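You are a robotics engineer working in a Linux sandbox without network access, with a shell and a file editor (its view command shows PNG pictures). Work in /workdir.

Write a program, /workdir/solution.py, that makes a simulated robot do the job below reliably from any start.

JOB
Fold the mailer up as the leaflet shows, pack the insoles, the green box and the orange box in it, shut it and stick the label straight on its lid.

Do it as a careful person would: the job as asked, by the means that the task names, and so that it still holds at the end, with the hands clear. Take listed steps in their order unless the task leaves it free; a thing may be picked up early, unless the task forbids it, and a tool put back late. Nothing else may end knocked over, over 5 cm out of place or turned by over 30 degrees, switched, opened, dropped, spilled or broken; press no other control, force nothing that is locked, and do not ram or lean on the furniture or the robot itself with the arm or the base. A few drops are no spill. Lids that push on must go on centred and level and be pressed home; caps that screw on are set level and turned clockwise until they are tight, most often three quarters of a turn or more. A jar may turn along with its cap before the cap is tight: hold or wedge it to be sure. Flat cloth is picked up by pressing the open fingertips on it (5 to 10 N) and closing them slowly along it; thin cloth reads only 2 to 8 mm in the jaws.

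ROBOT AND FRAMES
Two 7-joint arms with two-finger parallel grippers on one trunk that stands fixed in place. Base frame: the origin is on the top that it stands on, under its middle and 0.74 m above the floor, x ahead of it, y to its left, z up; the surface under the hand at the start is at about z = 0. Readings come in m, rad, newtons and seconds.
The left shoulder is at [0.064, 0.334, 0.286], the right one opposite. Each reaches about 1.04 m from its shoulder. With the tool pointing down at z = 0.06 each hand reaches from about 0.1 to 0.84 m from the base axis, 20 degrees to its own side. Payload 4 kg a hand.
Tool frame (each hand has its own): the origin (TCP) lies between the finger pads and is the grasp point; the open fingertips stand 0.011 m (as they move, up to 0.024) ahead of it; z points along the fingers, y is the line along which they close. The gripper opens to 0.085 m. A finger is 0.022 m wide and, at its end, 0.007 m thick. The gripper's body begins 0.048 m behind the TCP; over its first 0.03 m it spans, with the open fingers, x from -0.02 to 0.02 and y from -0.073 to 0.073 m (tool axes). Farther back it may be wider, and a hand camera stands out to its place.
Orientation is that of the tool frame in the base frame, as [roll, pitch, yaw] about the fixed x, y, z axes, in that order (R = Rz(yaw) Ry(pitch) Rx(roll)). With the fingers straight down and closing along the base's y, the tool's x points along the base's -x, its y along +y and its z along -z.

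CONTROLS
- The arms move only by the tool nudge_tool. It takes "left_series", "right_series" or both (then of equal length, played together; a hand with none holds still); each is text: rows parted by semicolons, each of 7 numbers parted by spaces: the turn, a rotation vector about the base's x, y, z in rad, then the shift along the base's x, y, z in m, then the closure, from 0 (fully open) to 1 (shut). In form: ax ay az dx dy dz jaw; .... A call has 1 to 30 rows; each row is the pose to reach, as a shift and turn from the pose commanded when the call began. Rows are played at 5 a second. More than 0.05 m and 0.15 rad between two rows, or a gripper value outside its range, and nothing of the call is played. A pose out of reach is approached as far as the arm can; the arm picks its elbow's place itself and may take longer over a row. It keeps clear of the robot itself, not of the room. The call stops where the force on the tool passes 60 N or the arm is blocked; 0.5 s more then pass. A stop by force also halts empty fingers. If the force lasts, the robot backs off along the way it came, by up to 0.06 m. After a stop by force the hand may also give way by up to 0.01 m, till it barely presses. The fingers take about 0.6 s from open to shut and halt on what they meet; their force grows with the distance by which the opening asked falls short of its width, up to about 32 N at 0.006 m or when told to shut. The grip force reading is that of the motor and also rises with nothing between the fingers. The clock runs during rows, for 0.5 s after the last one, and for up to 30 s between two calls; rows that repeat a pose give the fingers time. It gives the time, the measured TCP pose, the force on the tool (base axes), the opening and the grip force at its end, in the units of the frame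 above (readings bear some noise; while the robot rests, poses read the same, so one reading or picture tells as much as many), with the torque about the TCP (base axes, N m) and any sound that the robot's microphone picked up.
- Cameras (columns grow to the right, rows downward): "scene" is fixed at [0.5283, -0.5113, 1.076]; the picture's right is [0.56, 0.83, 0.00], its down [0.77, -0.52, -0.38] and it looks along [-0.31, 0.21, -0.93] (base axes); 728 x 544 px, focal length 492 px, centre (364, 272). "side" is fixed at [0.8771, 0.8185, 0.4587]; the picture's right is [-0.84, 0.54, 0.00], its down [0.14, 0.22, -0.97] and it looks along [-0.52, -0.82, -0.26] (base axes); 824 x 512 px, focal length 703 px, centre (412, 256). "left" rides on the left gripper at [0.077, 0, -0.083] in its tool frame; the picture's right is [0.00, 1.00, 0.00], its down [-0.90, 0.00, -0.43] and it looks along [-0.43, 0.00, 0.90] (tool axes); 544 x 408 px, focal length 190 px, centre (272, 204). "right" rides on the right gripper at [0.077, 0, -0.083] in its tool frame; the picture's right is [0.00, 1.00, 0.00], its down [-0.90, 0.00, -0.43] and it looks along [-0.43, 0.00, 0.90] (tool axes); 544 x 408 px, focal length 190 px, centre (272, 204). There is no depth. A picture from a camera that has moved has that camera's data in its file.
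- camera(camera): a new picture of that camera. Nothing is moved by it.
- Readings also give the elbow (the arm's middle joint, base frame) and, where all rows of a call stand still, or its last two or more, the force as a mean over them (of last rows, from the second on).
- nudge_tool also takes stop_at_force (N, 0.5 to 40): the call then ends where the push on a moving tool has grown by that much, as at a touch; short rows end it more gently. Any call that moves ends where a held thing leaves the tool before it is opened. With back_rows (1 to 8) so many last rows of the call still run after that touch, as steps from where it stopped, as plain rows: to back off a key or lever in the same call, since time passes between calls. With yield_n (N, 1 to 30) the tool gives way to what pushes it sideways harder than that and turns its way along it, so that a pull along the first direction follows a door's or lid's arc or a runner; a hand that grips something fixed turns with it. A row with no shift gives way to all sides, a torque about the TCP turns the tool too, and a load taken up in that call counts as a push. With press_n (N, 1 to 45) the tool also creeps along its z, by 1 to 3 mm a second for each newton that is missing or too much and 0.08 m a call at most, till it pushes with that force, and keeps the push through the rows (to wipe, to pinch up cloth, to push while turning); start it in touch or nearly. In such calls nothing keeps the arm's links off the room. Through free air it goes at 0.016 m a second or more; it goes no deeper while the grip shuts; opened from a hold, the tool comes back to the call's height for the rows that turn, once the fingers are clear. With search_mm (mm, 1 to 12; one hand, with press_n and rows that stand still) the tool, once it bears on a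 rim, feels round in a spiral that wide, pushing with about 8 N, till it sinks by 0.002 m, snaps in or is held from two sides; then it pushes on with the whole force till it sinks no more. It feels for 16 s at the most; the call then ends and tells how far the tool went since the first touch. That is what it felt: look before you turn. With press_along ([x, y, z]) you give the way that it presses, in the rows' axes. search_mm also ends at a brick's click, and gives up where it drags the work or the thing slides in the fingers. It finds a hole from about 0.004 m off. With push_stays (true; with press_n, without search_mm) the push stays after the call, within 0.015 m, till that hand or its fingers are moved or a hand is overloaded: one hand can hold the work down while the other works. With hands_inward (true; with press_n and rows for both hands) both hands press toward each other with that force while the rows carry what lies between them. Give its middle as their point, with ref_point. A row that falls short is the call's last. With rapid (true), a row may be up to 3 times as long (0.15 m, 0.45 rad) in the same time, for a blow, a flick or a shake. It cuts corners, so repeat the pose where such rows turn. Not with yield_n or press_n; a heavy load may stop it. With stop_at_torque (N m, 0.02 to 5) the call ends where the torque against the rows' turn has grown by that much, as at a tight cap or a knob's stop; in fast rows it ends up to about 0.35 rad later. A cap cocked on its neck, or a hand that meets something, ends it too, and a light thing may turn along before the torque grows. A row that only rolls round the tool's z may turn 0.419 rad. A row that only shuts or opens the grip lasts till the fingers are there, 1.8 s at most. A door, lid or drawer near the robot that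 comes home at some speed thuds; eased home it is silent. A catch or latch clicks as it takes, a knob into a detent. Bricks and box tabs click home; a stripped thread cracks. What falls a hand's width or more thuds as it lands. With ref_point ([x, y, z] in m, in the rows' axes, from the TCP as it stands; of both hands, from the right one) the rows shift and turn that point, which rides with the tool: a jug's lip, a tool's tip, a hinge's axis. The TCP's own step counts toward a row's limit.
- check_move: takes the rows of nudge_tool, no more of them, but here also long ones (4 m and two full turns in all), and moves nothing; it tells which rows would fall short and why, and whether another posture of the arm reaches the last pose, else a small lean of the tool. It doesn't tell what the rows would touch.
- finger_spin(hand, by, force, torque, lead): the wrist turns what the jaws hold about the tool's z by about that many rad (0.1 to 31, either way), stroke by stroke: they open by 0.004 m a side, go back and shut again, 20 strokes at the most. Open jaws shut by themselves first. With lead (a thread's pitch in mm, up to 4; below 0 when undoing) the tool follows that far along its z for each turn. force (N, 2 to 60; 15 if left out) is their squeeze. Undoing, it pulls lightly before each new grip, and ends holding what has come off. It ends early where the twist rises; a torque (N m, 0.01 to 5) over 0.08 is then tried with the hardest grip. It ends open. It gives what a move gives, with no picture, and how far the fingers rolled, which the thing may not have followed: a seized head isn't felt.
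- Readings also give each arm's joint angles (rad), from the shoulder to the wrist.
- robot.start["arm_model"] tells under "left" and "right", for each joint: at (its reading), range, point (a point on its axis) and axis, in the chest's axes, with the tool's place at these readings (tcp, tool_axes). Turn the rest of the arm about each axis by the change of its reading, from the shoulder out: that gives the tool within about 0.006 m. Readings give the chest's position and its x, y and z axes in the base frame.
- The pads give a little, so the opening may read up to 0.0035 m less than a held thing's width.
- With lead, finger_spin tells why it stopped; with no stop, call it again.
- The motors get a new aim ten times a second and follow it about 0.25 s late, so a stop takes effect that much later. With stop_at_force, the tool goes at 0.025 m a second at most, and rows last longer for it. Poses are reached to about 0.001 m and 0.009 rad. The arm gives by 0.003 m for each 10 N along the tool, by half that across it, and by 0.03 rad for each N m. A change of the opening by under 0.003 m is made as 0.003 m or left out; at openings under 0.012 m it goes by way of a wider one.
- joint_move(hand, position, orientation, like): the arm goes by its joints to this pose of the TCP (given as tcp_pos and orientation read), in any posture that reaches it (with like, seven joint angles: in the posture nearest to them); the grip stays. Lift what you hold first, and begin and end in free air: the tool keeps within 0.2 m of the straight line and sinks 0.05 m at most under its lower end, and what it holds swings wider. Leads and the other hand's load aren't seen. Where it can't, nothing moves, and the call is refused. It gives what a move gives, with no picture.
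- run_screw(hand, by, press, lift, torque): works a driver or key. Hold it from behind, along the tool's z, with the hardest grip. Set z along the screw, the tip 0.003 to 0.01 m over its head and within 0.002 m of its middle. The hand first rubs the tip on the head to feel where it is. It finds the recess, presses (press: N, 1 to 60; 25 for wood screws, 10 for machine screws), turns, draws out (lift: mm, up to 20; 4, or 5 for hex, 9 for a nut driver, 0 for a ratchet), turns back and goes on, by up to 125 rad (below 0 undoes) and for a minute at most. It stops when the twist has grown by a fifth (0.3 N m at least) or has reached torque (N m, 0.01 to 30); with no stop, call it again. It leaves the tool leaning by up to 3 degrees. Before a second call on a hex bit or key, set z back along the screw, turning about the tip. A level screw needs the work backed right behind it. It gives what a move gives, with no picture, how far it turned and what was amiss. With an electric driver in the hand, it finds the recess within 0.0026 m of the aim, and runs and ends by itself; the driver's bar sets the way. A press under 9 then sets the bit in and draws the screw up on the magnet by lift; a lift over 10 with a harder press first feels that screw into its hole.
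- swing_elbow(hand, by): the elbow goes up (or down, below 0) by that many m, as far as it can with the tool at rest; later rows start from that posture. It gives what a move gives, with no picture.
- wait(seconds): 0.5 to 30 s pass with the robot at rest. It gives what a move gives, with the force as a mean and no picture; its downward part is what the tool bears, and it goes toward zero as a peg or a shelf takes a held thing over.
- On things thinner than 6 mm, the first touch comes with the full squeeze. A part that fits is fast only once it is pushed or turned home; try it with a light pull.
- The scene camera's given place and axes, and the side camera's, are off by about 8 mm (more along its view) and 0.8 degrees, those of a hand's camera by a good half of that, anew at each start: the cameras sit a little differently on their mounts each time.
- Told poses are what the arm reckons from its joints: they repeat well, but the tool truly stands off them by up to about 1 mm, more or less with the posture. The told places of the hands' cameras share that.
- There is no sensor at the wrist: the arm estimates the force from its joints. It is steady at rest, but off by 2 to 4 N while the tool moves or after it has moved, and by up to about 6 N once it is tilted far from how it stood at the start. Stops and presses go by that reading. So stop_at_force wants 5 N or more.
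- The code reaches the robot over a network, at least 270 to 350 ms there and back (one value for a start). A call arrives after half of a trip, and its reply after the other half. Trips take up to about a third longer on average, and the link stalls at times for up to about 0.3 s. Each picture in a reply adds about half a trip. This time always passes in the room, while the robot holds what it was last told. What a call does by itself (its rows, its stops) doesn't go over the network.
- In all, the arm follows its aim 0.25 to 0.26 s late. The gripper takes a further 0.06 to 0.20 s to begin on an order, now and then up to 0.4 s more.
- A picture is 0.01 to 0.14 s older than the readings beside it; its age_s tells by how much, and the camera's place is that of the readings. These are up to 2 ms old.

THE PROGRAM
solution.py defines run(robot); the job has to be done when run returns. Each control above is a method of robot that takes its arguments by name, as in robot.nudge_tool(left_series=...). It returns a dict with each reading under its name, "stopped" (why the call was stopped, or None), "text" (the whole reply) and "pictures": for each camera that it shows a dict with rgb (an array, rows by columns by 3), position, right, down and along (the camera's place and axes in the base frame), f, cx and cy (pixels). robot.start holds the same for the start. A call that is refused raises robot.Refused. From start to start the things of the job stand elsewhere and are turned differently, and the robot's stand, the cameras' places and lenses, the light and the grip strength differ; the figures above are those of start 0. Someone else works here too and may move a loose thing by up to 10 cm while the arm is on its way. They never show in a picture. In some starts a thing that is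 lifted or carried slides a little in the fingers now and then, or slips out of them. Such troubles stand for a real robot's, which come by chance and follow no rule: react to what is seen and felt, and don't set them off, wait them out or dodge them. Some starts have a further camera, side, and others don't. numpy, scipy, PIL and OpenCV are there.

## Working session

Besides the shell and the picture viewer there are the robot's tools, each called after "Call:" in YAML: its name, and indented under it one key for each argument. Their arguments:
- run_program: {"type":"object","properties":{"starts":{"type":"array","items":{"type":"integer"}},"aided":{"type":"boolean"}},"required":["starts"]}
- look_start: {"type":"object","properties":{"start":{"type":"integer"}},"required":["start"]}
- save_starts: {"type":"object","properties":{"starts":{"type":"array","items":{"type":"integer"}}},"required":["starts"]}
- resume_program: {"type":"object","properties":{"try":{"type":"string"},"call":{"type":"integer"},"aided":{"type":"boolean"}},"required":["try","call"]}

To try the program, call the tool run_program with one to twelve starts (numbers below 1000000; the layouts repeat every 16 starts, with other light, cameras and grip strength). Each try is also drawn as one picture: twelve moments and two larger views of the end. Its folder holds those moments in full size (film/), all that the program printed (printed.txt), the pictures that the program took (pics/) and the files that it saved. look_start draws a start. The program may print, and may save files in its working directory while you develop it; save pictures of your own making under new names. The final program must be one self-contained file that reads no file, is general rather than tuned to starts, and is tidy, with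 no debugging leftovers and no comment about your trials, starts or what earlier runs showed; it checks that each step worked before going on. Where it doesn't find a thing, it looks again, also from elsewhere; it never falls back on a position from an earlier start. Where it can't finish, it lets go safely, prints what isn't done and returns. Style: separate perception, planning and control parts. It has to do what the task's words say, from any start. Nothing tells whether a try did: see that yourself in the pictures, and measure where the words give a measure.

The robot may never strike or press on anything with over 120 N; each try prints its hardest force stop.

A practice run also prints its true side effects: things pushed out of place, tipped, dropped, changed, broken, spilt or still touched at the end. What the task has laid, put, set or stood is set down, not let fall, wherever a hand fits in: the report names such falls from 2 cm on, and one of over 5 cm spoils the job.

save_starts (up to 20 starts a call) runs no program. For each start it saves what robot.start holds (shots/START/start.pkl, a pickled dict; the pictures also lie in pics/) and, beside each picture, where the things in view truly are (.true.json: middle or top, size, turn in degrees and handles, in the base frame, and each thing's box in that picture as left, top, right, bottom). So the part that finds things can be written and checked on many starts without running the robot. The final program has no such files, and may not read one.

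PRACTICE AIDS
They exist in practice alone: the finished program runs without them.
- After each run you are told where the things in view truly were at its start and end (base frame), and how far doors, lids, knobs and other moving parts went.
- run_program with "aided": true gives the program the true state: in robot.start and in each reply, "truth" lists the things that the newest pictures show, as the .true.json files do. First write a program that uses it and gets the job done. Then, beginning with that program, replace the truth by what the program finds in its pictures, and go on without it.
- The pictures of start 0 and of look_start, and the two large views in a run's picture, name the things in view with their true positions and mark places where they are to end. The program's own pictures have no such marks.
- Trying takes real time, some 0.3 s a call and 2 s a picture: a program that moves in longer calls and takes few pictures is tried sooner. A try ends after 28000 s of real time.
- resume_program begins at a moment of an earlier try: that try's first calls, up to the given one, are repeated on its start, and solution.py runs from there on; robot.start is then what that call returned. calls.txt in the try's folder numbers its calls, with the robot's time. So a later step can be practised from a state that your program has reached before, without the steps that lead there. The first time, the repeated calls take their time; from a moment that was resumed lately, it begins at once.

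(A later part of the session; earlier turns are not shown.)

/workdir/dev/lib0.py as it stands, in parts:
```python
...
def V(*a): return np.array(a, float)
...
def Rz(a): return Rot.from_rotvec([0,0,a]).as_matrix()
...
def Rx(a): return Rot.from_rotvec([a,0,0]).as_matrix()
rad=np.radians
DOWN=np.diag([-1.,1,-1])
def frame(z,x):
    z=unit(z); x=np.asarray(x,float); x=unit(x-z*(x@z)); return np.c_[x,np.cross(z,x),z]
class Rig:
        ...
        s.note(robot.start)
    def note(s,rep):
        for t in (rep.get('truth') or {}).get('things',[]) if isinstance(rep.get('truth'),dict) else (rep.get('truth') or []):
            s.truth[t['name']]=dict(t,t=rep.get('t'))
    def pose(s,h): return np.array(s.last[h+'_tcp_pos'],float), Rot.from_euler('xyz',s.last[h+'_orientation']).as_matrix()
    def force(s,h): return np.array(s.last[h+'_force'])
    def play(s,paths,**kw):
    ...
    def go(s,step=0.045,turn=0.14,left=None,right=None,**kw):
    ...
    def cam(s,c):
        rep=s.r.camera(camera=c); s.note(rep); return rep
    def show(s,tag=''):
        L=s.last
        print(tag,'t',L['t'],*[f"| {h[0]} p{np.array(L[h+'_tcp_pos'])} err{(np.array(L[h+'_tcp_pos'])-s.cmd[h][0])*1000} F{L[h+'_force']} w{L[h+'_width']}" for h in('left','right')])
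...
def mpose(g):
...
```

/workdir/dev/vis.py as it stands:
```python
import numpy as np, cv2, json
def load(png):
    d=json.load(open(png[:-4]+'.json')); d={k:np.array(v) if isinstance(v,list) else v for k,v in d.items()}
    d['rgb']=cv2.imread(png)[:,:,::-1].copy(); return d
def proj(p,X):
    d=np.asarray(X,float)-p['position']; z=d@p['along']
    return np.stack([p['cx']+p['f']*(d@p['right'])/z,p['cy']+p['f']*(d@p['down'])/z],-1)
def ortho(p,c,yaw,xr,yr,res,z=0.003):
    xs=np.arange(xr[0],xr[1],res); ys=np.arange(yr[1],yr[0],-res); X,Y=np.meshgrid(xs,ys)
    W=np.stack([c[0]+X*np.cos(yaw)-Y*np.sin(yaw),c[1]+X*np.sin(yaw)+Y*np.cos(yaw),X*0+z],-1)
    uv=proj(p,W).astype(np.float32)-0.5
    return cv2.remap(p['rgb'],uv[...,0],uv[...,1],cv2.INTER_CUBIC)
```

Call:
resume_program:
  try: "004_start0"
  call: 13
  aided: true

```text
start 0: the program ran to its end; ended at 102 s after 34 calls; force stops 0; side effects: order box is still touched; picture: runs/008_start0/film.png
truly, at the start (base frame, m): mailer middle [0.221, -0.22, 0.002], turned 96.0 degrees; insoles middle [0.16, -0.588, 0.017], turned -103.0 degrees; mailer inside top [0.217, -0.221, 0.003], turned 96.0 degrees; green box middle [0.081, -0.571, 0.017], turned -103.0 degrees; orange box middle [-0.002, -0.552, 0.017], turned -103.0 degrees; label middle [0.225, 0.164, 0.075], turned 73.0 degrees; work t-shirt middle [-0.052, -0.832, 0.048], its own corners (two of the hem, then the upper outer ends) [[-0.061, -0.738, 0.008], [-0.033, -0.842, 0.006], [-0.181, -0.751, 0.016], [0.007, -0.763, 0.005]], the middle of its top edge [-0.085, -0.942, 0.008], 12% lying open; mailer right front ear middle [0.288, -0.102, 0.002], turned to -0.0 degrees (shut 90.0, open 0.0); laundry tub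 middle [-0.075, -0.84, 0.043], turned -180.0 degrees; mailer right inner wall middle [0.202, -0.03, 0.002], turned to -0.0 degrees (shut 90.0, open 0.0); mailer right wall top middle [0.206, -0.063, 0.002], turned to -0.0 degrees (shut 90.0, open 0.0); mailer right outer wall middle [0.209, -0.097, 0.002], turned to -0.0 degrees (shut 90.0, open 0.0); mailer front wall middle [0.3, -0.212, 0.002], turned to 0.0 degrees (shut 90.0, open 0.0); label feeder middle [0.178, 0.179, 0.038], turned 73.0 degrees; goods board middle [0.086, -0.572, 0.005], turned -103.0 degrees; mailer right back ear middle [0.133, -0.117, 0.002], turned to 0.0 degrees (shut 90.0, open 0.0)
truly, at the end (base frame, m): mailer middle [0.294, -0.126, 0.002], turned 95.0 degrees; insoles middle [0.16, -0.588, 0.017], turned -103.0 degrees; mailer inside top [0.29, -0.126, 0.003], turned 95.0 degrees; green box middle [0.081, -0.571, 0.017], turned -103.0 degrees; orange box middle [-0.002, -0.552, 0.017], turned -103.0 degrees; label middle [0.225, 0.164, 0.075], turned 73.0 degrees; mailer front wall middle [0.357, -0.12, 0.028], turned to 61.3 degrees (shut 90.0, open 0.0); mailer back wall middle [0.215, -0.133, 0.002], turned to 0.0 degrees (shut 90.0, open 0.0); mailer right back ear middle [0.206, -0.022, 0.002], turned to 0.1 degrees (shut 90.0, open 0.0); mailer right outer wall middle [0.283, -0.002, 0.002], turned to 0.2 degrees (shut 90.0, open 0.0); mailer right front ear middle [0.346, -0.009, 0.027], turned to 0.0 degrees (shut 90.0, open 0.0); mailer left front ear middle [0.367, -0.231, 0.027], turned to 0.6 degrees (shut 90.0, open 0.0); mailer left back ear middle [0.227, -0.244, 0.002], turned to 0.1 degrees (shut 90.0, open 0.0); mailer lid middle [0.137, -0.14, 0.002], turned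 to -0.0 degrees (shut 90.0, open 0.0); mailer left outer wall middle [0.306, -0.249, 0.002], turned to 0.1 degrees (shut 90.0, open 0.0); mailer right wall top middle [0.279, 0.031, 0.002], turned to 0.0 degrees (shut 90.0, open 0.0)
truly, parts that move: mailer right front ear turns from 90 (shut) to 0 (open) degrees: -0 at the start, -0 to 0.1 on the way, 0 at the end; mailer right inner wall turns from 90 (shut) to 0 (open) degrees: -0 at the start, -0 to -0 on the way, 0 at the end; mailer right wall top turns from 90 (shut) to 0 (open) degrees: -0 at the start, -0 to -0 on the way, 0 at the end; mailer right outer wall turns from 90 (shut) to 0 (open) degrees: -0 at the start, -0 to 0.2 on the way, 0.2 at the end; mailer front wall turns from 90 (shut) to 0 (open) degrees: 0 at the start, 0 to 116.5 on the way, 61.3 at the end; mailer right back ear turns from 90 (shut) to 0 (open) degrees: 0 at the start, 0 to 0.1 on the way, 0.1 at the end; mailer back wall turns from 90 (shut) to 0 (open) degrees: -0 at the start, -0 to 0.1 on the way, 0 at the end; mailer left back ear turns from 90 (shut) to 0 (open) degrees: 0 at the start, 0 to 0.1 on the way, 0.1 at the end
[ 0.2943 -0.1237  0.    ]
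[0.059, 0.723, -0.714, 1.845, 0.634, 0.819, -1.011] [1.941, 0.782, 0.738, 2.227, -0.01, -0.178, 2.269]
l 37.4 [ 0.1 -0.1 10. ] [-1.9, 6.4, 24.3] 0.2 0 [0.294, -0.124, 0.002]
under 40.8 [ 2.4 -1.1  0.4] [5.8, 0.9, 0.7] 4.6 0 [0.293, -0.124, 0.002]
-5 42.0 [ 0.7 -1.6 -0.4] [2.8, -0.6, -2.0] 9.1 0 [0.293, -0.124, 0.002]
0 43.2 [ 0.7 -1.4 -1.4] [1.2, -0.2, -3.9] 12.5 0 [0.293, -0.124, 0.002]
3 44.3 [ 0.3 -1.4 -0.5] [1.3, -1.7, -4.2] 15.7 0 [0.294, -0.124, 0.002]
6 45.3 [ 0.2 -1.1 -0.8] [1.0, 0.3, -3.3] 18.0 0 [0.294, -0.124, 0.002]
10 46.6 [ 0.3 -1.5 -0.8] [1.2, 0.8, -3.8] 21.2 0 [0.294, -0.125, 0.002]
20 48.2 [ 0.2 -1.  -0.6] [2.3, -0.8, -3.2] 29.5 0 [0.294, -0.125, 0.002]
30 49.8 [ 0.6 -0.9 -0.1] [1.5, 0.2, -4.0] 37.7 0 [0.294, -0.125, 0.002]
45 51.7 [ 0.8 -1.2 -1.1] [4.3, 1.4, -2.4] 50.2 0 [0.294, -0.125, 0.002]
40 52.9 [ 0.6 -1.2  0. ] [3.0, -0.3, 0.0] 46.1 0 [0.294, -0.125, 0.002]
30 54.5 [ 0.6 -0.7  0.2] [2.2, -0.2, 2.1] 38.1 0 [0.294, -0.125, 0.002]
20 56.9 [ 0.5 -0.5  0.1] [0.1, -1.3, 2.1] 30.0 0 [0.294, -0.125, 0.002]
10 58.5 [-0.4 -0.4  0. ] [0.1, 0.0, 3.7] 23.0 0 [0.294, -0.125, 0.002]
0 60.1 [-0.  -0.1 -0.7] [-0.1, -0.1, 2.1] 23.0 0 [0.294, -0.125, 0.002]
-5 61.4 [-0.3 -0.1 -0.2] [0.1, -0.9, 1.8] 23.0 0 [0.294, -0.125, 0.002]
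90 64.4 [ 0.9 -0.1 -0.1] [4.9, 0.2, -1.5] 88.6 0 [0.294, -0.125, 0.002]
rel 67.2 [-0.2 -0.4  0.1] [-0.1, -0.4, 2.1] 43.1 0 [0.294, -0.125, 0.002]
wait 73.0 [-0.1 -0.3 -0. ] [-0.1, -0.5, 2.1] 43.1 0 [0.294, -0.125, 0.002]
90 76.0 [ 0.1 -0.1  0.1] [2.7, -0.1, -0.9] 89.5 0 [0.294, -0.125, 0.002]
rel 84.7 [-0.3 -0.6  0.2] [0.3, 0.0, 2.6] 50.5 0 [0.294, -0.126, 0.002]
120 87.5 [ 1.5 -0.   1.3] [5.4, 0.1, 1.1] 116.5 0 [0.294, -0.126, 0.002]
rel 91.3 [-0.4  0.3  0.1] [-0.8, -1.5, 2.0] 61.3 0 [0.294, -0.126, 0.002]
wait 102.2 [-0.1  0.3 -0.2] [-0.8, -1.5, 2.0] 61.3 0 [0.294, -0.126, 0.002]
```

```bash
cd /workdir; tail -2 runs/008_start0/calls.txt; cat > dev/e4.py <<'E'
def run(robot):
    g=Rig(robot)
    g.cam('right'); M=mpose(g); print(M.c)
    def st(tag,h='right'): print(tag,g.last['t'],round(time.time()-t0),((g.pose(h)[0]-g.cmd[h][0])*1000).round(1),g.last[h+'_force'],g.truth['mailer front wall']['now'],g.truth['mailer']['tilt'],g.truth['mailer']['centre'])
    t0=time.time()
    Rh=frame(V(-0.5,-0.6,-1),V(0.5,0.6,0))
    Rl=frame(V(0,0,-1),V(0,-1,0))
    Rt=frame(V(0,0.9,-1),V(0,-1,0))
    def arc(a,r,R=None):
        a=rad(a); R=Rx(-min(a,1.5)*0.5)@Rt
        return M(V(-0.0,-0.049-r*np.cos(a)-0.0015*np.sin(a),0.0015+r*np.sin(a)-0.0015*np.cos(a))-R[:,0]*0.011*-1,R,0.5)
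    for w in (0,0,5,15,30):
        g.go(right=[arc(a,0.05) for a in (45,70,90,110,120)],step=0.03); st(120)
        if w: g.last=robot.wait(seconds=w); g.note(g.last); st('w')
        g.go(right=[arc(a,0.05) for a in (90,70,45)],step=0.03); st('rel')
    g.go(left=[M(V(0.0,0.015,0.015),Rh,1.0),M(V(0.0,0.04,0.015),Rh,1.0)])
    g.go(left=M(V(0.0,0.04,0.0),Rh,1.0),step=0.005)
    for b,w in ((150,0),(150,5),(175,0),(175,5)):
        g.go(right=[arc(a,0.04) for a in (60,90,110,130,b)],step=0.02); st(b)
        if w: g.last=robot.wait(seconds=w); g.note(g.last); st('w')
        g.go(right=[arc(a,0.04) for a in (130,90,60)],step=0.03); st('rel')
    g.last=robot.wait(seconds=30); g.note(g.last); st('wait')
E
cat dev/lib0.py dev/e4.py > solution.py
```

```text
46 91.3 s nudge_tool
47 102.2 s wait
```

Call:
resume_program:
  try: "008_start0"
  call: 46
  aided: true

```text
start 0: the program ran to its end; ended at 225 s after 27 calls; force stops 0; side effects: none; picture: runs/009_start0/film.png
truly, at the start (base frame, m): mailer middle [0.221, -0.22, 0.002], turned 96.0 degrees; insoles middle [0.16, -0.588, 0.017], turned -103.0 degrees; mailer inside top [0.217, -0.221, 0.003], turned 96.0 degrees; green box middle [0.081, -0.571, 0.017], turned -103.0 degrees; orange box middle [-0.002, -0.552, 0.017], turned -103.0 degrees; label middle [0.225, 0.164, 0.075], turned 73.0 degrees; work t-shirt middle [-0.052, -0.832, 0.048], its own corners (two of the hem, then the upper outer ends) [[-0.061, -0.738, 0.008], [-0.033, -0.842, 0.006], [-0.181, -0.751, 0.016], [0.007, -0.763, 0.005]], the middle of its top edge [-0.085, -0.942, 0.008], 12% lying open; mailer right front ear middle [0.288, -0.102, 0.002], turned to -0.0 degrees (shut 90.0, open 0.0);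 laundry tub middle [-0.075, -0.84, 0.043], turned -180.0 degrees; mailer right inner wall middle [0.202, -0.03, 0.002], turned to -0.0 degrees (shut 90.0, open 0.0); mailer right wall top middle [0.206, -0.063, 0.002], turned to -0.0 degrees (shut 90.0, open 0.0); mailer right outer wall middle [0.209, -0.097, 0.002], turned to -0.0 degrees (shut 90.0, open 0.0); mailer front wall middle [0.3, -0.212, 0.002], turned to 0.0 degrees (shut 90.0, open 0.0); label feeder middle [0.178, 0.179, 0.038], turned 73.0 degrees; goods board middle [0.086, -0.572, 0.005], turned -103.0 degrees; mailer right back ear middle [0.133, -0.117, 0.002], turned to 0.0 degrees (shut 90.0, open 0.0)
truly, at the end (base frame, m): mailer middle [0.227, -0.132, 0.002], turned 95.0 degrees; insoles middle [0.16, -0.588, 0.017], turned -103.0 degrees; mailer inside top [0.223, -0.132, 0.003], turned 95.0 degrees; green box middle [0.081, -0.571, 0.017], turned -103.0 degrees; orange box middle [-0.002, -0.552, 0.017], turned -103.0 degrees; label middle [0.225, 0.164, 0.075], turned 73.0 degrees; mailer front wall middle [0.286, -0.126, 0.03], turned to 70.2 degrees (shut 90.0, open 0.0); mailer right front ear middle [0.275, -0.015, 0.029], turned to 0.0 degrees (shut 90.0, open 0.0); mailer back wall middle [0.148, -0.139, 0.002], turned to -0.0 degrees (shut 90.0, open 0.0); mailer right outer wall middle [0.215, -0.008, 0.002], turned to 0.1 degrees (shut 90.0, open 0.0); mailer left front ear middle [0.296, -0.237, 0.029], turned to 0.5 degrees (shut 90.0, open 0.0); mailer left outer wall middle [0.239, -0.255, 0.002], turned to 0.0 degrees (shut 90.0, open 0.0); mailer right back ear middle [0.139, -0.028, 0.002], turned to 0.1 degrees (shut 90.0, open 0.0); mailer right wall top middle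 [0.212, 0.025, 0.002], turned to 0.0 degrees (shut 90.0, open 0.0); mailer left back ear middle [0.16, -0.25, 0.002], turned to 0.1 degrees (shut 90.0, open 0.0); mailer left wall top middle [0.242, -0.289, 0.002], turned to -0.0 degrees (shut 90.0, open 0.0)
truly, parts that move: mailer right front ear turns from 90 (shut) to 0 (open) degrees: -0 at the start, -0 to 0.1 on the way, 0 at the end; mailer right inner wall turns from 90 (shut) to 0 (open) degrees: -0 at the start, -0 to -0 on the way, 0 at the end; mailer right wall top turns from 90 (shut) to 0 (open) degrees: -0 at the start, -0 to -0 on the way, 0 at the end; mailer right outer wall turns from 90 (shut) to 0 (open) degrees: -0 at the start, -0 to 0.3 on the way, 0.1 at the end; mailer front wall turns from 90 (shut) to 0 (open) degrees: 0 at the start, 0 to 119 on the way, 70.2 at the end; mailer right back ear turns from 90 (shut) to 0 (open) degrees: 0 at the start, 0 to 0.1 on the way, 0.1 at the end; mailer back wall turns from 90 (shut) to 0 (open) degrees: 0 at the start, 0 to 0 on the way, -0 at the end; mailer right lid wing turns from 90 (shut) to 0 (open) degrees: 0.1 at the start, 0.1 to 0.1 on the way, 0.1 at the end
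[ 0.2939 -0.1258  0.    ]
120 94.3 5 [ 1.5 -0.2  0.6] [3.8, -0.8, 0.8] 117.7 0 [0.294, -0.126, 0.002]
rel 96.0 8 [ 0.1 -0.6  0.2] [-0.9, 0.1, 1.5] 63.4 0 [0.294, -0.126, 0.002]
120 98.0 13 [ 1.7 -0.4  0.8] [4.3, 0.6, 1.9] 117.6 0 [0.294, -0.126, 0.002]
rel 99.7 17 [-0.  -0.7  0.3] [-0.6, -0.5, 1.9] 64.9 0 [0.294, -0.126, 0.002]
120 101.7 21 [ 1.4 -0.7  0.7] [5.2, 0.5, 1.9] 118.0 0 [0.294, -0.126, 0.002]
w 107.5 31 [ 1.1 -0.8  0.6] [4.6, 0.0, 2.7] 118.3 0 [0.294, -0.126, 0.002]
rel 109.3 35 [-0.3 -0.5 -0.2] [-1.4, 0.3, 1.8] 69.2 0 [0.294, -0.126, 0.002]
120 111.4 39 [ 1.3 -0.5  0.5] [4.6, 1.6, 3.3] 118.1 0 [0.294, -0.126, 0.002]
w 127.2 60 [ 1.2 -0.8  0.4] [4.6, 1.1, 3.4] 118.3 0 [0.294, -0.126, 0.002]
rel 128.8 63 [ 0.3 -0.6  0.6] [-1.3, -0.1, 2.0] 69.7 0 [0.294, -0.126, 0.002]
120 130.9 66 [ 1.4 -0.4  0.8] [4.7, 0.5, 0.9] 117.9 0 [0.294, -0.126, 0.002]
w 161.7 105 [ 0.4 -0.8  0.3] [3.9, -0.1, 2.8] 119.0 0 [0.294, -0.126, 0.002]
rel 163.4 108 [ 0.2 -0.8 -0.1] [-1.2, -0.5, 1.5] 70.2 0 [0.294, -0.126, 0.002]
STOP stopped in row 2 (left hand): the arm was blocked (forearm on the robot's body); the commanded pose is now the measured one
STOP stopped in row 1 (left hand): the arm was blocked (arm near the robot's body); the commanded pose is now the measured one
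150 168.6 116 [ 0.1 -0.7 -0.1] [0.9, 0.6, 2.4] 77.6 0 [0.245, -0.13, 0.002]
rel 170.3 118 [ 0.  -0.7 -0.2] [0.2, 0.4, 2.6] 70.2 0 [0.242, -0.13, 0.002]
150 172.3 122 [-0.  -0.8 -0.1] [1.4, 0.4, 0.9] 71.2 0 [0.239, -0.131, 0.002]
w 178.1 128 [-0.3 -0.8 -0.4] [1.1, 0.5, 1.1] 71.0 0 [0.238, -0.131, 0.002]
rel 179.8 130 [-0.4 -0.5  0.2] [-0.7, -2.3, 1.3] 70.2 0 [0.238, -0.131, 0.002]
175 182.0 133 [-0.1 -1.7 -0.6] [0.8, 0.9, 2.8] 72.1 0 [0.229, -0.132, 0.002]
rel 183.8 135 [-0.7 -1.1 -0.1] [-1.5, -0.7, 2.0] 70.2 0 [0.229, -0.132, 0.002]
175 186.1 138 [-0.5 -1.6 -0.7] [0.0, 0.2, 1.9] 70.4 0 [0.227, -0.132, 0.002]
w 191.9 144 [-0.3 -1.8 -0.3] [0.0, 0.1, 1.9] 70.2 0 [0.227, -0.132, 0.002]
rel 193.7 146 [-0.4 -1.4 -0.5] [-1.2, -1.2, 2.2] 70.2 0 [0.227, -0.132, 0.002]
wait 224.6 169 [-0.4 -1.3 -0.8] [-1.2, -1.1, 2.4] 70.2 0 [0.227, -0.132, 0.002]
```

```bash
cd /workdir; python3 - <<'E'
s=open('dev/lib0.py').read()
s=s.replace("""    def note(s,rep):
""","""    def note(s,rep):
        if 'left_width' in rep:
            with open('log.jsonl','a') as f: f.write(json.dumps({k:v for k,v in rep.items() if k not in('pictures','text','arm_model')},default=str)+'\\n')
""")
open('dev/lib0.py','w').write(s)
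E
cat > dev/e5.py <<'E'
def run(robot):
    g=Rig(robot); S=robot.start['pictures']['side']
    def chk(**k):
        a={}
        for h,P in k.items():
            p0,R0,_=g.cmd[h]; a[h+'_series']='; '.join(' '.join('%.5f'%v for v in [*Rot.from_matrix(R@R0.T).as_rotvec(),*(q-p0),j]) for q,R,j in P)
        r=robot.check_move(**a); print('CHK',r['text'][:700],[k for k in r])
    R=frame(S['down'],S['along']); p=S['position']+0.42*S['along']+0.08*S['down']
    g.go(left=(p,R,1.0)); g.go(left=(p,R,1.0)); g.show(); out=[(g.pose('left'),g.last['left_width'],g.cam('side')['pictures']['side'])]
    g.go(left=(p,R,0.4)); out.append((g.pose('left'),g.last['left_width'],g.cam('side')['pictures']['side']))
    R=R@Rz(np.pi/2)
    g.go(left=(p,R,1.0)); out.append((g.pose('left'),g.last['left_width'],g.cam('side')['pictures']['side']))
    pickle.dump(out,open('e5.pkl','wb'))
    Rl=frame(V(0,0,-1),V(0,1,0)); Rr=frame(V(0,0,-1),V(0,-1,0))
    g.go(left=(V(0.45,0.12,0.2),Rl,1.0),right=[(V(0.45,-0.5,0.25),DOWN,1.0),(V(0.45,-0.1,0.2),Rr,1.0)]); g.show()
    chk(left=[(V(0.45,0.06-0.01*i,0.2),Rl,1.0) for i in range(12)])
    Rl=frame(V(0,-0.7,-1),V(0,1,0))
    g.go(left=(V(0.45,0.05,0.2),Rl,1.0)); g.show()
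    chk(left=[(V(0.45,0.02-0.01*i,0.2),Rl,1.0) for i in range(12)])
    for y in (-0.01,-0.03,-0.04,-0.05,-0.06,-0.07):
        g.go(left=(V(0.45,y,0.2),Rl,1.0),step=0.01,stop_at_force=8); g.show(y)
    g.go(left=(V(0.45,0.05,0.2),Rl,1.0),right=(V(0.45,-0.4,0.2),))
    g.go(left=[(V(0.3,-0.1,0.15),DOWN,1.0)]); print(g.last['left_joint angles'],g.last['left_elbow'])
    chk(left=[(V(0.3-0.03*i,-0.15,0.1),DOWN,1.0) for i in range(12)])
    for x in (0.2,0.15,0.1,0.05,0.0):
        g.go(left=(V(x,-0.15,0.1),DOWN,1.0),step=0.02); g.show(x); print(g.last['left_joint angles'],g.last['left_elbow'])
    g.cam('side')
E
cat dev/lib0.py dev/e5.py > solution.py
```

```text
(no output)
```

Call:
run_program:
  starts: [0]

```text
start 0: the program ran to its end; ended at 46 s after 26 calls; force stops 0; side effects: none; picture: runs/010_start0/film.png
truly, at the start (base frame, m): mailer middle [0.221, -0.22, 0.002], turned 96.0 degrees; insoles middle [0.16, -0.588, 0.017], turned -103.0 degrees; mailer inside top [0.217, -0.221, 0.003], turned 96.0 degrees; green box middle [0.081, -0.571, 0.017], turned -103.0 degrees; orange box middle [-0.002, -0.552, 0.017], turned -103.0 degrees; label middle [0.225, 0.164, 0.075], turned 73.0 degrees; work t-shirt middle [-0.052, -0.832, 0.048], its own corners (two of the hem, then the upper outer ends) [[-0.061, -0.738, 0.008], [-0.033, -0.842, 0.006], [-0.181, -0.751, 0.016], [0.007, -0.763, 0.005]], the middle of its top edge [-0.085, -0.942, 0.008], 12% lying open; mailer right front ear middle [0.288, -0.102, 0.002], turned to -0.0 degrees (shut 90.0, open 0.0); laundry tub middle [-0.075, -0.84, 0.043], turned -180.0 degrees; mailer right inner wall middle [0.202, -0.03, 0.002], turned to -0.0 degrees (shut 90.0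, open 0.0); mailer right wall top middle [0.206, -0.063, 0.002], turned to -0.0 degrees (shut 90.0, open 0.0); mailer right outer wall middle [0.209, -0.097, 0.002], turned to -0.0 degrees (shut 90.0, open 0.0); mailer front wall middle [0.3, -0.212, 0.002], turned to 0.0 degrees (shut 90.0, open 0.0); label feeder middle [0.178, 0.179, 0.038], turned 73.0 degrees; goods board middle [0.086, -0.572, 0.005], turned -103.0 degrees; mailer right back ear middle [0.133, -0.117, 0.002], turned to 0.0 degrees (shut 90.0, open 0.0)
truly, at the end (base frame, m): mailer middle [0.221, -0.22, 0.002], turned 96.0 degrees; insoles middle [0.16, -0.588, 0.017], turned -103.0 degrees; mailer inside top [0.217, -0.221, 0.003], turned 96.0 degrees; green box middle [0.081, -0.571, 0.017], turned -103.0 degrees; orange box middle [-0.002, -0.552, 0.017], turned -103.0 degrees; label middle [0.225, 0.164, 0.075], turned 73.0 degrees; mailer right lid wing middle [0.054, -0.132, 0.002], turned to 0.0 degrees (shut 90.0, open 0.0); mailer tuck flap middle [-0.01, -0.243, 0.002], turned to -0.0 degrees (shut 90.0, open 0.0); mailer lid middle [0.064, -0.236, 0.002], turned to -0.0 degrees (shut 90.0, open 0.0); mailer leaflet middle [-0.168, -0.204, 0.133], turned 88.0 degrees; mailer right back ear middle [0.133, -0.117, 0.002], turned to 0.0 degrees (shut 90.0, open 0.0); mailer back wall middle [0.142, -0.228, 0.002], turned to -0.0 degrees (shut 90.0, open 0.0); mailer left lid wing middle [0.075, -0.339, 0.002], turned to 0.0 degrees (shut 90.0, open 0.0); mailer right outer wall middle [0.209, -0.097, 0.002], turned to -0.0 degrees (shut 90.0, open 0.0); mailer right wall top middle [0.206, -0.063, 0.002], turned to -0.0 degrees (shut 90.0, open 0.0); mailer right inner wall middle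 [0.202, -0.03, 0.002], turned to -0.0 degrees (shut 90.0, open 0.0)
truly, parts that move: mailer right front ear turns from 90 (shut) to 0 (open) degrees: -0 at the start, -0 to -0 on the way, -0 at the end; mailer right inner wall turns from 90 (shut) to 0 (open) degrees: -0 at the start, -0 to -0 on the way, -0 at the end; mailer right wall top turns from 90 (shut) to 0 (open) degrees: -0 at the start, -0 to -0 on the way, -0 at the end; mailer right outer wall turns from 90 (shut) to 0 (open) degrees: -0 at the start, -0 to -0 on the way, -0 at the end; mailer front wall turns from 90 (shut) to 0 (open) degrees: 0 at the start, 0 to 0 on the way, 0 at the end; mailer right back ear turns from 90 (shut) to 0 (open) degrees: 0 at the start, 0 to 0 on the way, 0 at the end; mailer left front ear turns from 90 (shut) to 0 (open) degrees: -0 at the start, -0 to -0 on the way, -0 at the end; mailer left outer wall turns from 90 (shut) to 0 (open) degrees: -0 at the start, -0 to -0 on the way, -0 at the end
.0515 0.1998] err[-1.8  1.5 -0.2] F[-0.7, 1.1, 0.1] w0.0 | r p[ 0.4497 -0.0999  0.1996] err[-0.3  0.1 -0.4] F[0.5, -1.1, 0.9] w0.0
CHK every row is in reach ['stopped', 'text', 'every row is in reach', 'pictures']
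-0.01 t 24.7 | l p[ 0.4485 -0.0077  0.1991] err[-1.5  2.3 -0.9] F[0.5, 1.3, 0.2] w0.0 | r p[ 0.4497 -0.0999  0.1995] err[-0.3  0.1 -0.5] F[0.5, -1.0, 0.9] w0.0
-0.03 t 26.3 | l p[ 0.4485 -0.0283  0.1996] err[-1.5  1.7 -0.4] F[0.2, 1.1, -0.5] w0.0 | r p[ 0.4497 -0.0999  0.1995] err[-0.3  0.1 -0.5] F[0.5, -1.0, 0.9] w0.0
-0.04 t 27.5 | l p[ 0.4487 -0.038   0.1991] err[-1.3  2.  -0.9] F[-0.1, 1.3, 0.0] w0.0 | r p[ 0.4497 -0.0999  0.1995] err[-0.3  0.1 -0.5] F[0.5, -1.0, 0.9] w0.0
-0.05 t 28.8 | l p[ 0.4483 -0.0486  0.1994] err[-1.7  1.4 -0.6] F[-0.2, 1.9, 0.3] w0.0 | r p[ 0.4497 -0.0999  0.1995] err[-0.3  0.1 -0.5] F[0.5, -1.1, 0.8] w0.0
-0.06 t 30.1 | l p[ 0.4491 -0.056   0.2   ] err[-0.9  4.   0. ] F[-0.8, 7.4, 1.3] w0.0 | r p[ 0.4502 -0.1032  0.1993] err[ 0.2 -3.2 -0.7] F[0.5, -6.0, -1.8] w0.0
-0.07 t 31.4 | l p[ 0.451  -0.0627  0.2003] err[1.  7.3 0.3] F[-0.5, 14.1, 1.2] w0.0 | r p[ 0.4514 -0.1072  0.1986] err[ 1.4 -7.2 -1.4] F[-0.1, -12.3, 0.3] w0.0
[0.452, 0.892, -1.148, 1.573, 0.85, 1.241, 1.121] [0.3551, 0.197, 0.5551]
CHK every row is in reach ['stopped', 'text', 'every row is in reach', 'pictures']
0.2 t 39.5 | l p[ 0.1984 -0.148   0.0992] err[-1.6  2.  -0.8] F[1.1, 0.3, -0.6] w0.0 | r p[ 0.4496 -0.4004  0.1999] err[-0.4 -0.4 -0.1] F[0.4, 0.6, 0.8] w0.0
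[0.723, 0.946, -1.049, 1.6, 0.892, 1.134, 0.873] [0.319, 0.113, 0.5371]
0.15 t 40.9 | l p[ 0.1494 -0.1481  0.0991] err[-0.6  1.9 -0.9] F[-0.3, -0.6, -0.8] w0.0 | r p[ 0.4496 -0.4003  0.1999] err[-0.4 -0.3 -0.1] F[0.4, 0.7, 0.7] w0.0
[0.805, 0.932, -1.058, 1.642, 0.897, 1.121, 0.754] [0.2979, 0.0951, 0.5411]
0.1 t 42.4 | l p[ 0.0987 -0.1484  0.099 ] err[-1.3  1.6 -1. ] F[0.9, 0.3, 1.6] w0.0 | r p[ 0.4496 -0.4003  0.1999] err[-0.4 -0.3 -0.1] F[0.4, 0.6, 0.8] w0.0
[0.906, 0.915, -1.044, 1.667, 0.885, 1.1, 0.649] [0.2702, 0.0759, 0.5471]
0.05 t 43.8 | l p[ 0.0486 -0.1481  0.0994] err[-1.4  1.9 -0.6] F[1.3, -0.5, 1.0] w0.0 | r p[ 0.4496 -0.4004  0.1999] err[-0.4 -0.4 -0.1] F[0.4, 0.7, 0.8] w0.0
[1.014, 0.904, -1.03, 1.672, 0.871, 1.089, 0.553] [0.2399, 0.0568, 0.551]
0.0 t 45.2 | l p[-0.0014 -0.1485  0.0992] err[-1.4  1.5 -0.8] F[0.6, 0.6, -0.4] w0.0 | r p[ 0.4496 -0.4003  0.1999] err[-0.4 -0.3 -0.1] F[0.4, 0.7, 0.8] w0.0
[1.122, 0.911, -1.03, 1.656, 0.873, 1.098, 0.454] [0.2101, 0.037, 0.5481]
```

```bash
cd /workdir; head -5 runs/010_start0/printed.txt | cut -c1-600; python3 -c "
import json
for l in open('runs/010_start0/log.jsonl'):
    d=json.loads(l); print(d['t'],d['left_tcp_pos'],d['left_joint angles'],d['right_joint angles'])
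" | head -7; cat > t3.py <<'E'
import sys,pickle; sys.path.insert(0,'dev')
from vis import *
out=pickle.load(open('runs/010_start0/e5.pkl','rb')); ims=[]
res=0.0004
for k,((p,R),w,pic) in enumerate(out):
    ax=1 if k<2 else 0
    a0=-0.09 if k<2 else -0.08
    a=np.arange(a0,0.09 if k<2 else 0.12,res); z=np.arange(-0.23,0.04,res); A,Z=np.meshgrid(a,z)
    W=p+A[...,None]*R[:,ax]+Z[...,None]*R[:,2]
    uv=proj(pic,W).astype(np.float32)-0.5; im=cv2.remap(pic['rgb'],uv[...,0],uv[...,1],cv2.INTER_CUBIC)
    im=(255*(im/255.)**0.5).astype(np.uint8)
    for x in np.arange(-0.08,0.121,0.02):
        u=int((x-a0)/res); cv2.putText(im,'%d'%round(x*1000),(u-10,12),0,0.4,(255,0,0))
        for y in np.arange(-0.22,0.041,0.02): cv2.circle(im,(u,int((y+0.23)/res)),1,(255,0,0))
    for y in np.arange(-0.22,0.041,0.02): cv2.putText(im,'%d'%round(y*1000),(0,int((y+0.23)/res)+4),0,0.4,(255,0,0))
    ims.append(im); print(w)
cv2.imwrite('v/a.png',np.hstack(ims)[:,:,::-1])
E
python3 t3.py
```

```text
 t 5.8 | l p[0.67   0.4937 0.2738] err[-0.33   0.532  0.074] F[0.3, -0.3, -1.0] w0.0 | r p[ 0.0701 -0.8053  0.2597] err[ 0.  -0.1 -0.1] F[0.0, 0.0, 0.0] w0.0853
 t 19.0 | l p[0.4481 0.1219 0.1991] err[-1.9  1.9 -0.9] F[-0.5, 0.5, 0.1] w0.0 | r p[ 0.4497 -0.0992  0.1993] err[-0.3  0.8 -0.7] F[0.7, -1.3, 0.5] w0.0
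CHK left hand would fall short: row 9, 10, 11, 12 (row 9: the arm would meet the other arm; short by 0.008 m and 0.0 rad; no clear posture reaches the last pose from here; it does with the tool turned by [-0.07, 0.244, 0.0] rad about the base axes) ['stopped', 'text', 'left hand would fall short', 'pictures']
 t 21.1 | l p[0.4482 0.0515 0.1998] err[-1.8  1.5 -0.2] F[-0.7, 1.1, 0.1] w0.0 | r p[ 0.4497 -0.0999  0.1996] err[-0.3  0.1 -0.4] F[0.5, -1.1, 0.9] w0.0
CHK every row is in reach ['stopped', 'text', 'every row is in reach', 'pictures']
0.0 [0.3764, -0.0009, 0.2486] [0.826, 0.401, 0.028, 1.543, -0.01, 1.197, 2.347] [-1.482, 0.433, 0.106, 1.457, -0.047, 1.253, -1.548]
4.1 [0.6702, 0.4919, 0.2739] [0.033, 0.691, 0.435, 1.037, -0.108, 1.262, 2.443] [-1.482, 0.433, 0.106, 1.457, -0.047, 1.253, -1.548]
5.8 [0.67, 0.4937, 0.2738] [0.03, 0.693, 0.435, 1.037, -0.11, 1.262, 2.445] [-1.482, 0.433, 0.106, 1.457, -0.047, 1.253, -1.548]
7.9 [0.67, 0.4936, 0.2738] [0.03, 0.691, 0.435, 1.037, -0.11, 1.262, 2.445] [-1.482, 0.433, 0.106, 1.457, -0.047, 1.253, -1.548]
13.0 [0.6688, 0.4958, 0.2727] [-0.623, 1.157, -1.726, 1.004, 1.555, 1.871, 3.054] [-1.482, 0.433, 0.106, 1.459, -0.047, 1.253, -1.548]
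19.0 [0.4481, 0.1219, 0.1991] [-0.236, 1.161, -1.765, 1.663, 1.136, 1.707, 2.943] [0.117, 0.532, -0.634, 1.627, 0.342, 1.103, -2.416]
21.1 [0.4482, 0.0515, 0.1998] [-0.452, 1.436, -1.958, 1.878, 1.265, 1.283, 2.948] [0.113, 0.529, -0.634, 1.632, 0.34, 1.098, -2.416]
0.0
0.0515
0.0036
```

View /workdir/v/a.png

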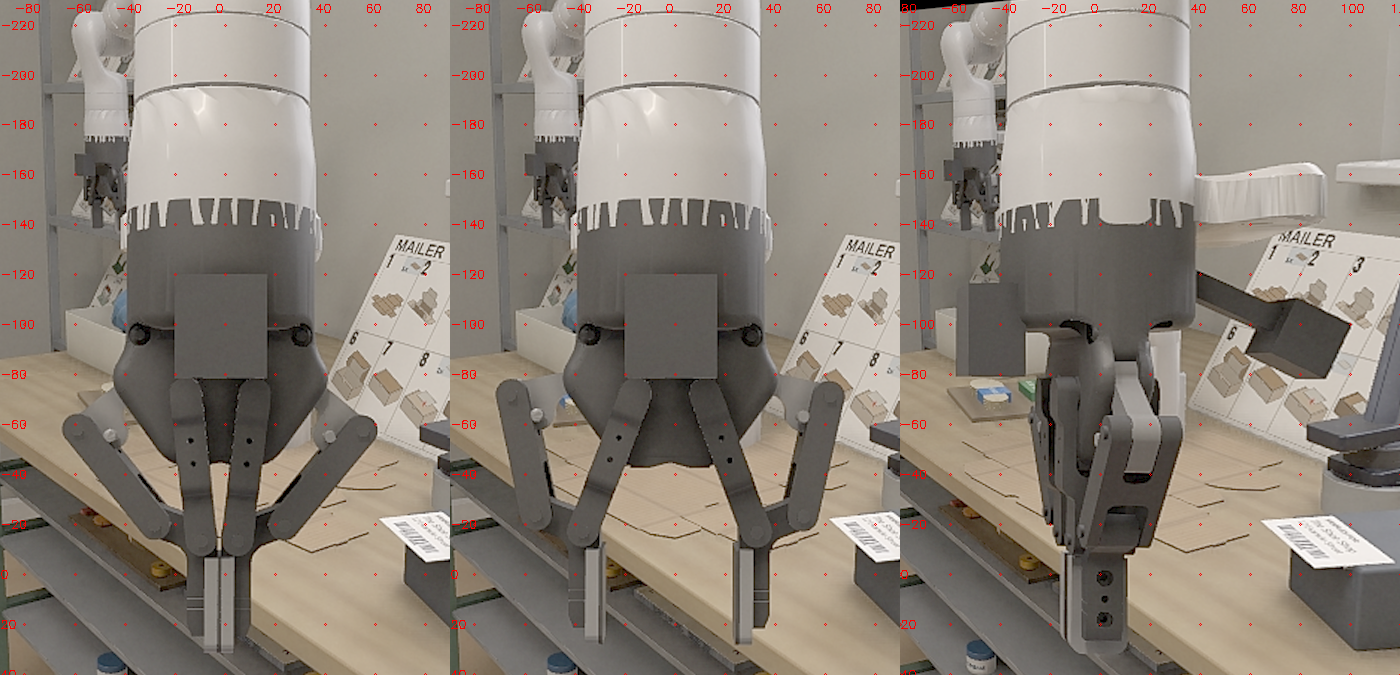

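```bash
cd /workdir
for g in osmesa egl; do MUJOCO_GL=$g python3 -c "
import mujoco
m=mujoco.MjModel.from_xml_string('<mujoco><worldbody><geom size=\"1\"/></worldbody></mujoco>');r=mujoco.Renderer(m,100,100);d=mujoco.MjData(m);mujoco.mj_forward(m,d);r.update_scene(d);print(r.render().shape)" 2>&1 | tail -1; done
cat > t4.py <<'E'
import sys,pickle; sys.path.insert(0,'dev')
from vis import *
ims=[]
for s in range(16):
    p=load(f'shots/{s}/pics/000_scene.png'); res=0.0025
    yr=(-0.3,0.42) if s!=8 else (-0.12,0.6); xr=(-0.65,0.35) if s!=8 else (-0.35,0.65)
    im=ortho(p,(0,0),np.pi/2,xr,(-yr[1],-yr[0]),res,z=0)[:288,:400].copy()
    for x in np.arange(-0.3,0.6,0.1):
        v=int((x-yr[0])/res); cv2.putText(im,'%.1f'%x,(0,v+4),0,0.35,(255,255,0))
        for y in np.arange(-0.6,0.7,0.1): cv2.circle(im,(int((y-xr[0])/res),v),1,(255,0,0))
    cv2.putText(im,str(s),(370,280),0,0.6,(0,255,255)); ims.append(im)
cv2.imwrite('v/a.png',np.vstack([np.hstack(ims[i*4:i*4+4]) for i in range(4)])[:,:,::-1])
E
python3 t4.py
```

```text
AttributeError: 'NoneType' object has no attribute 'glGetError'
AttributeError: 'NoneType' object has no attribute 'eglQueryString'
```

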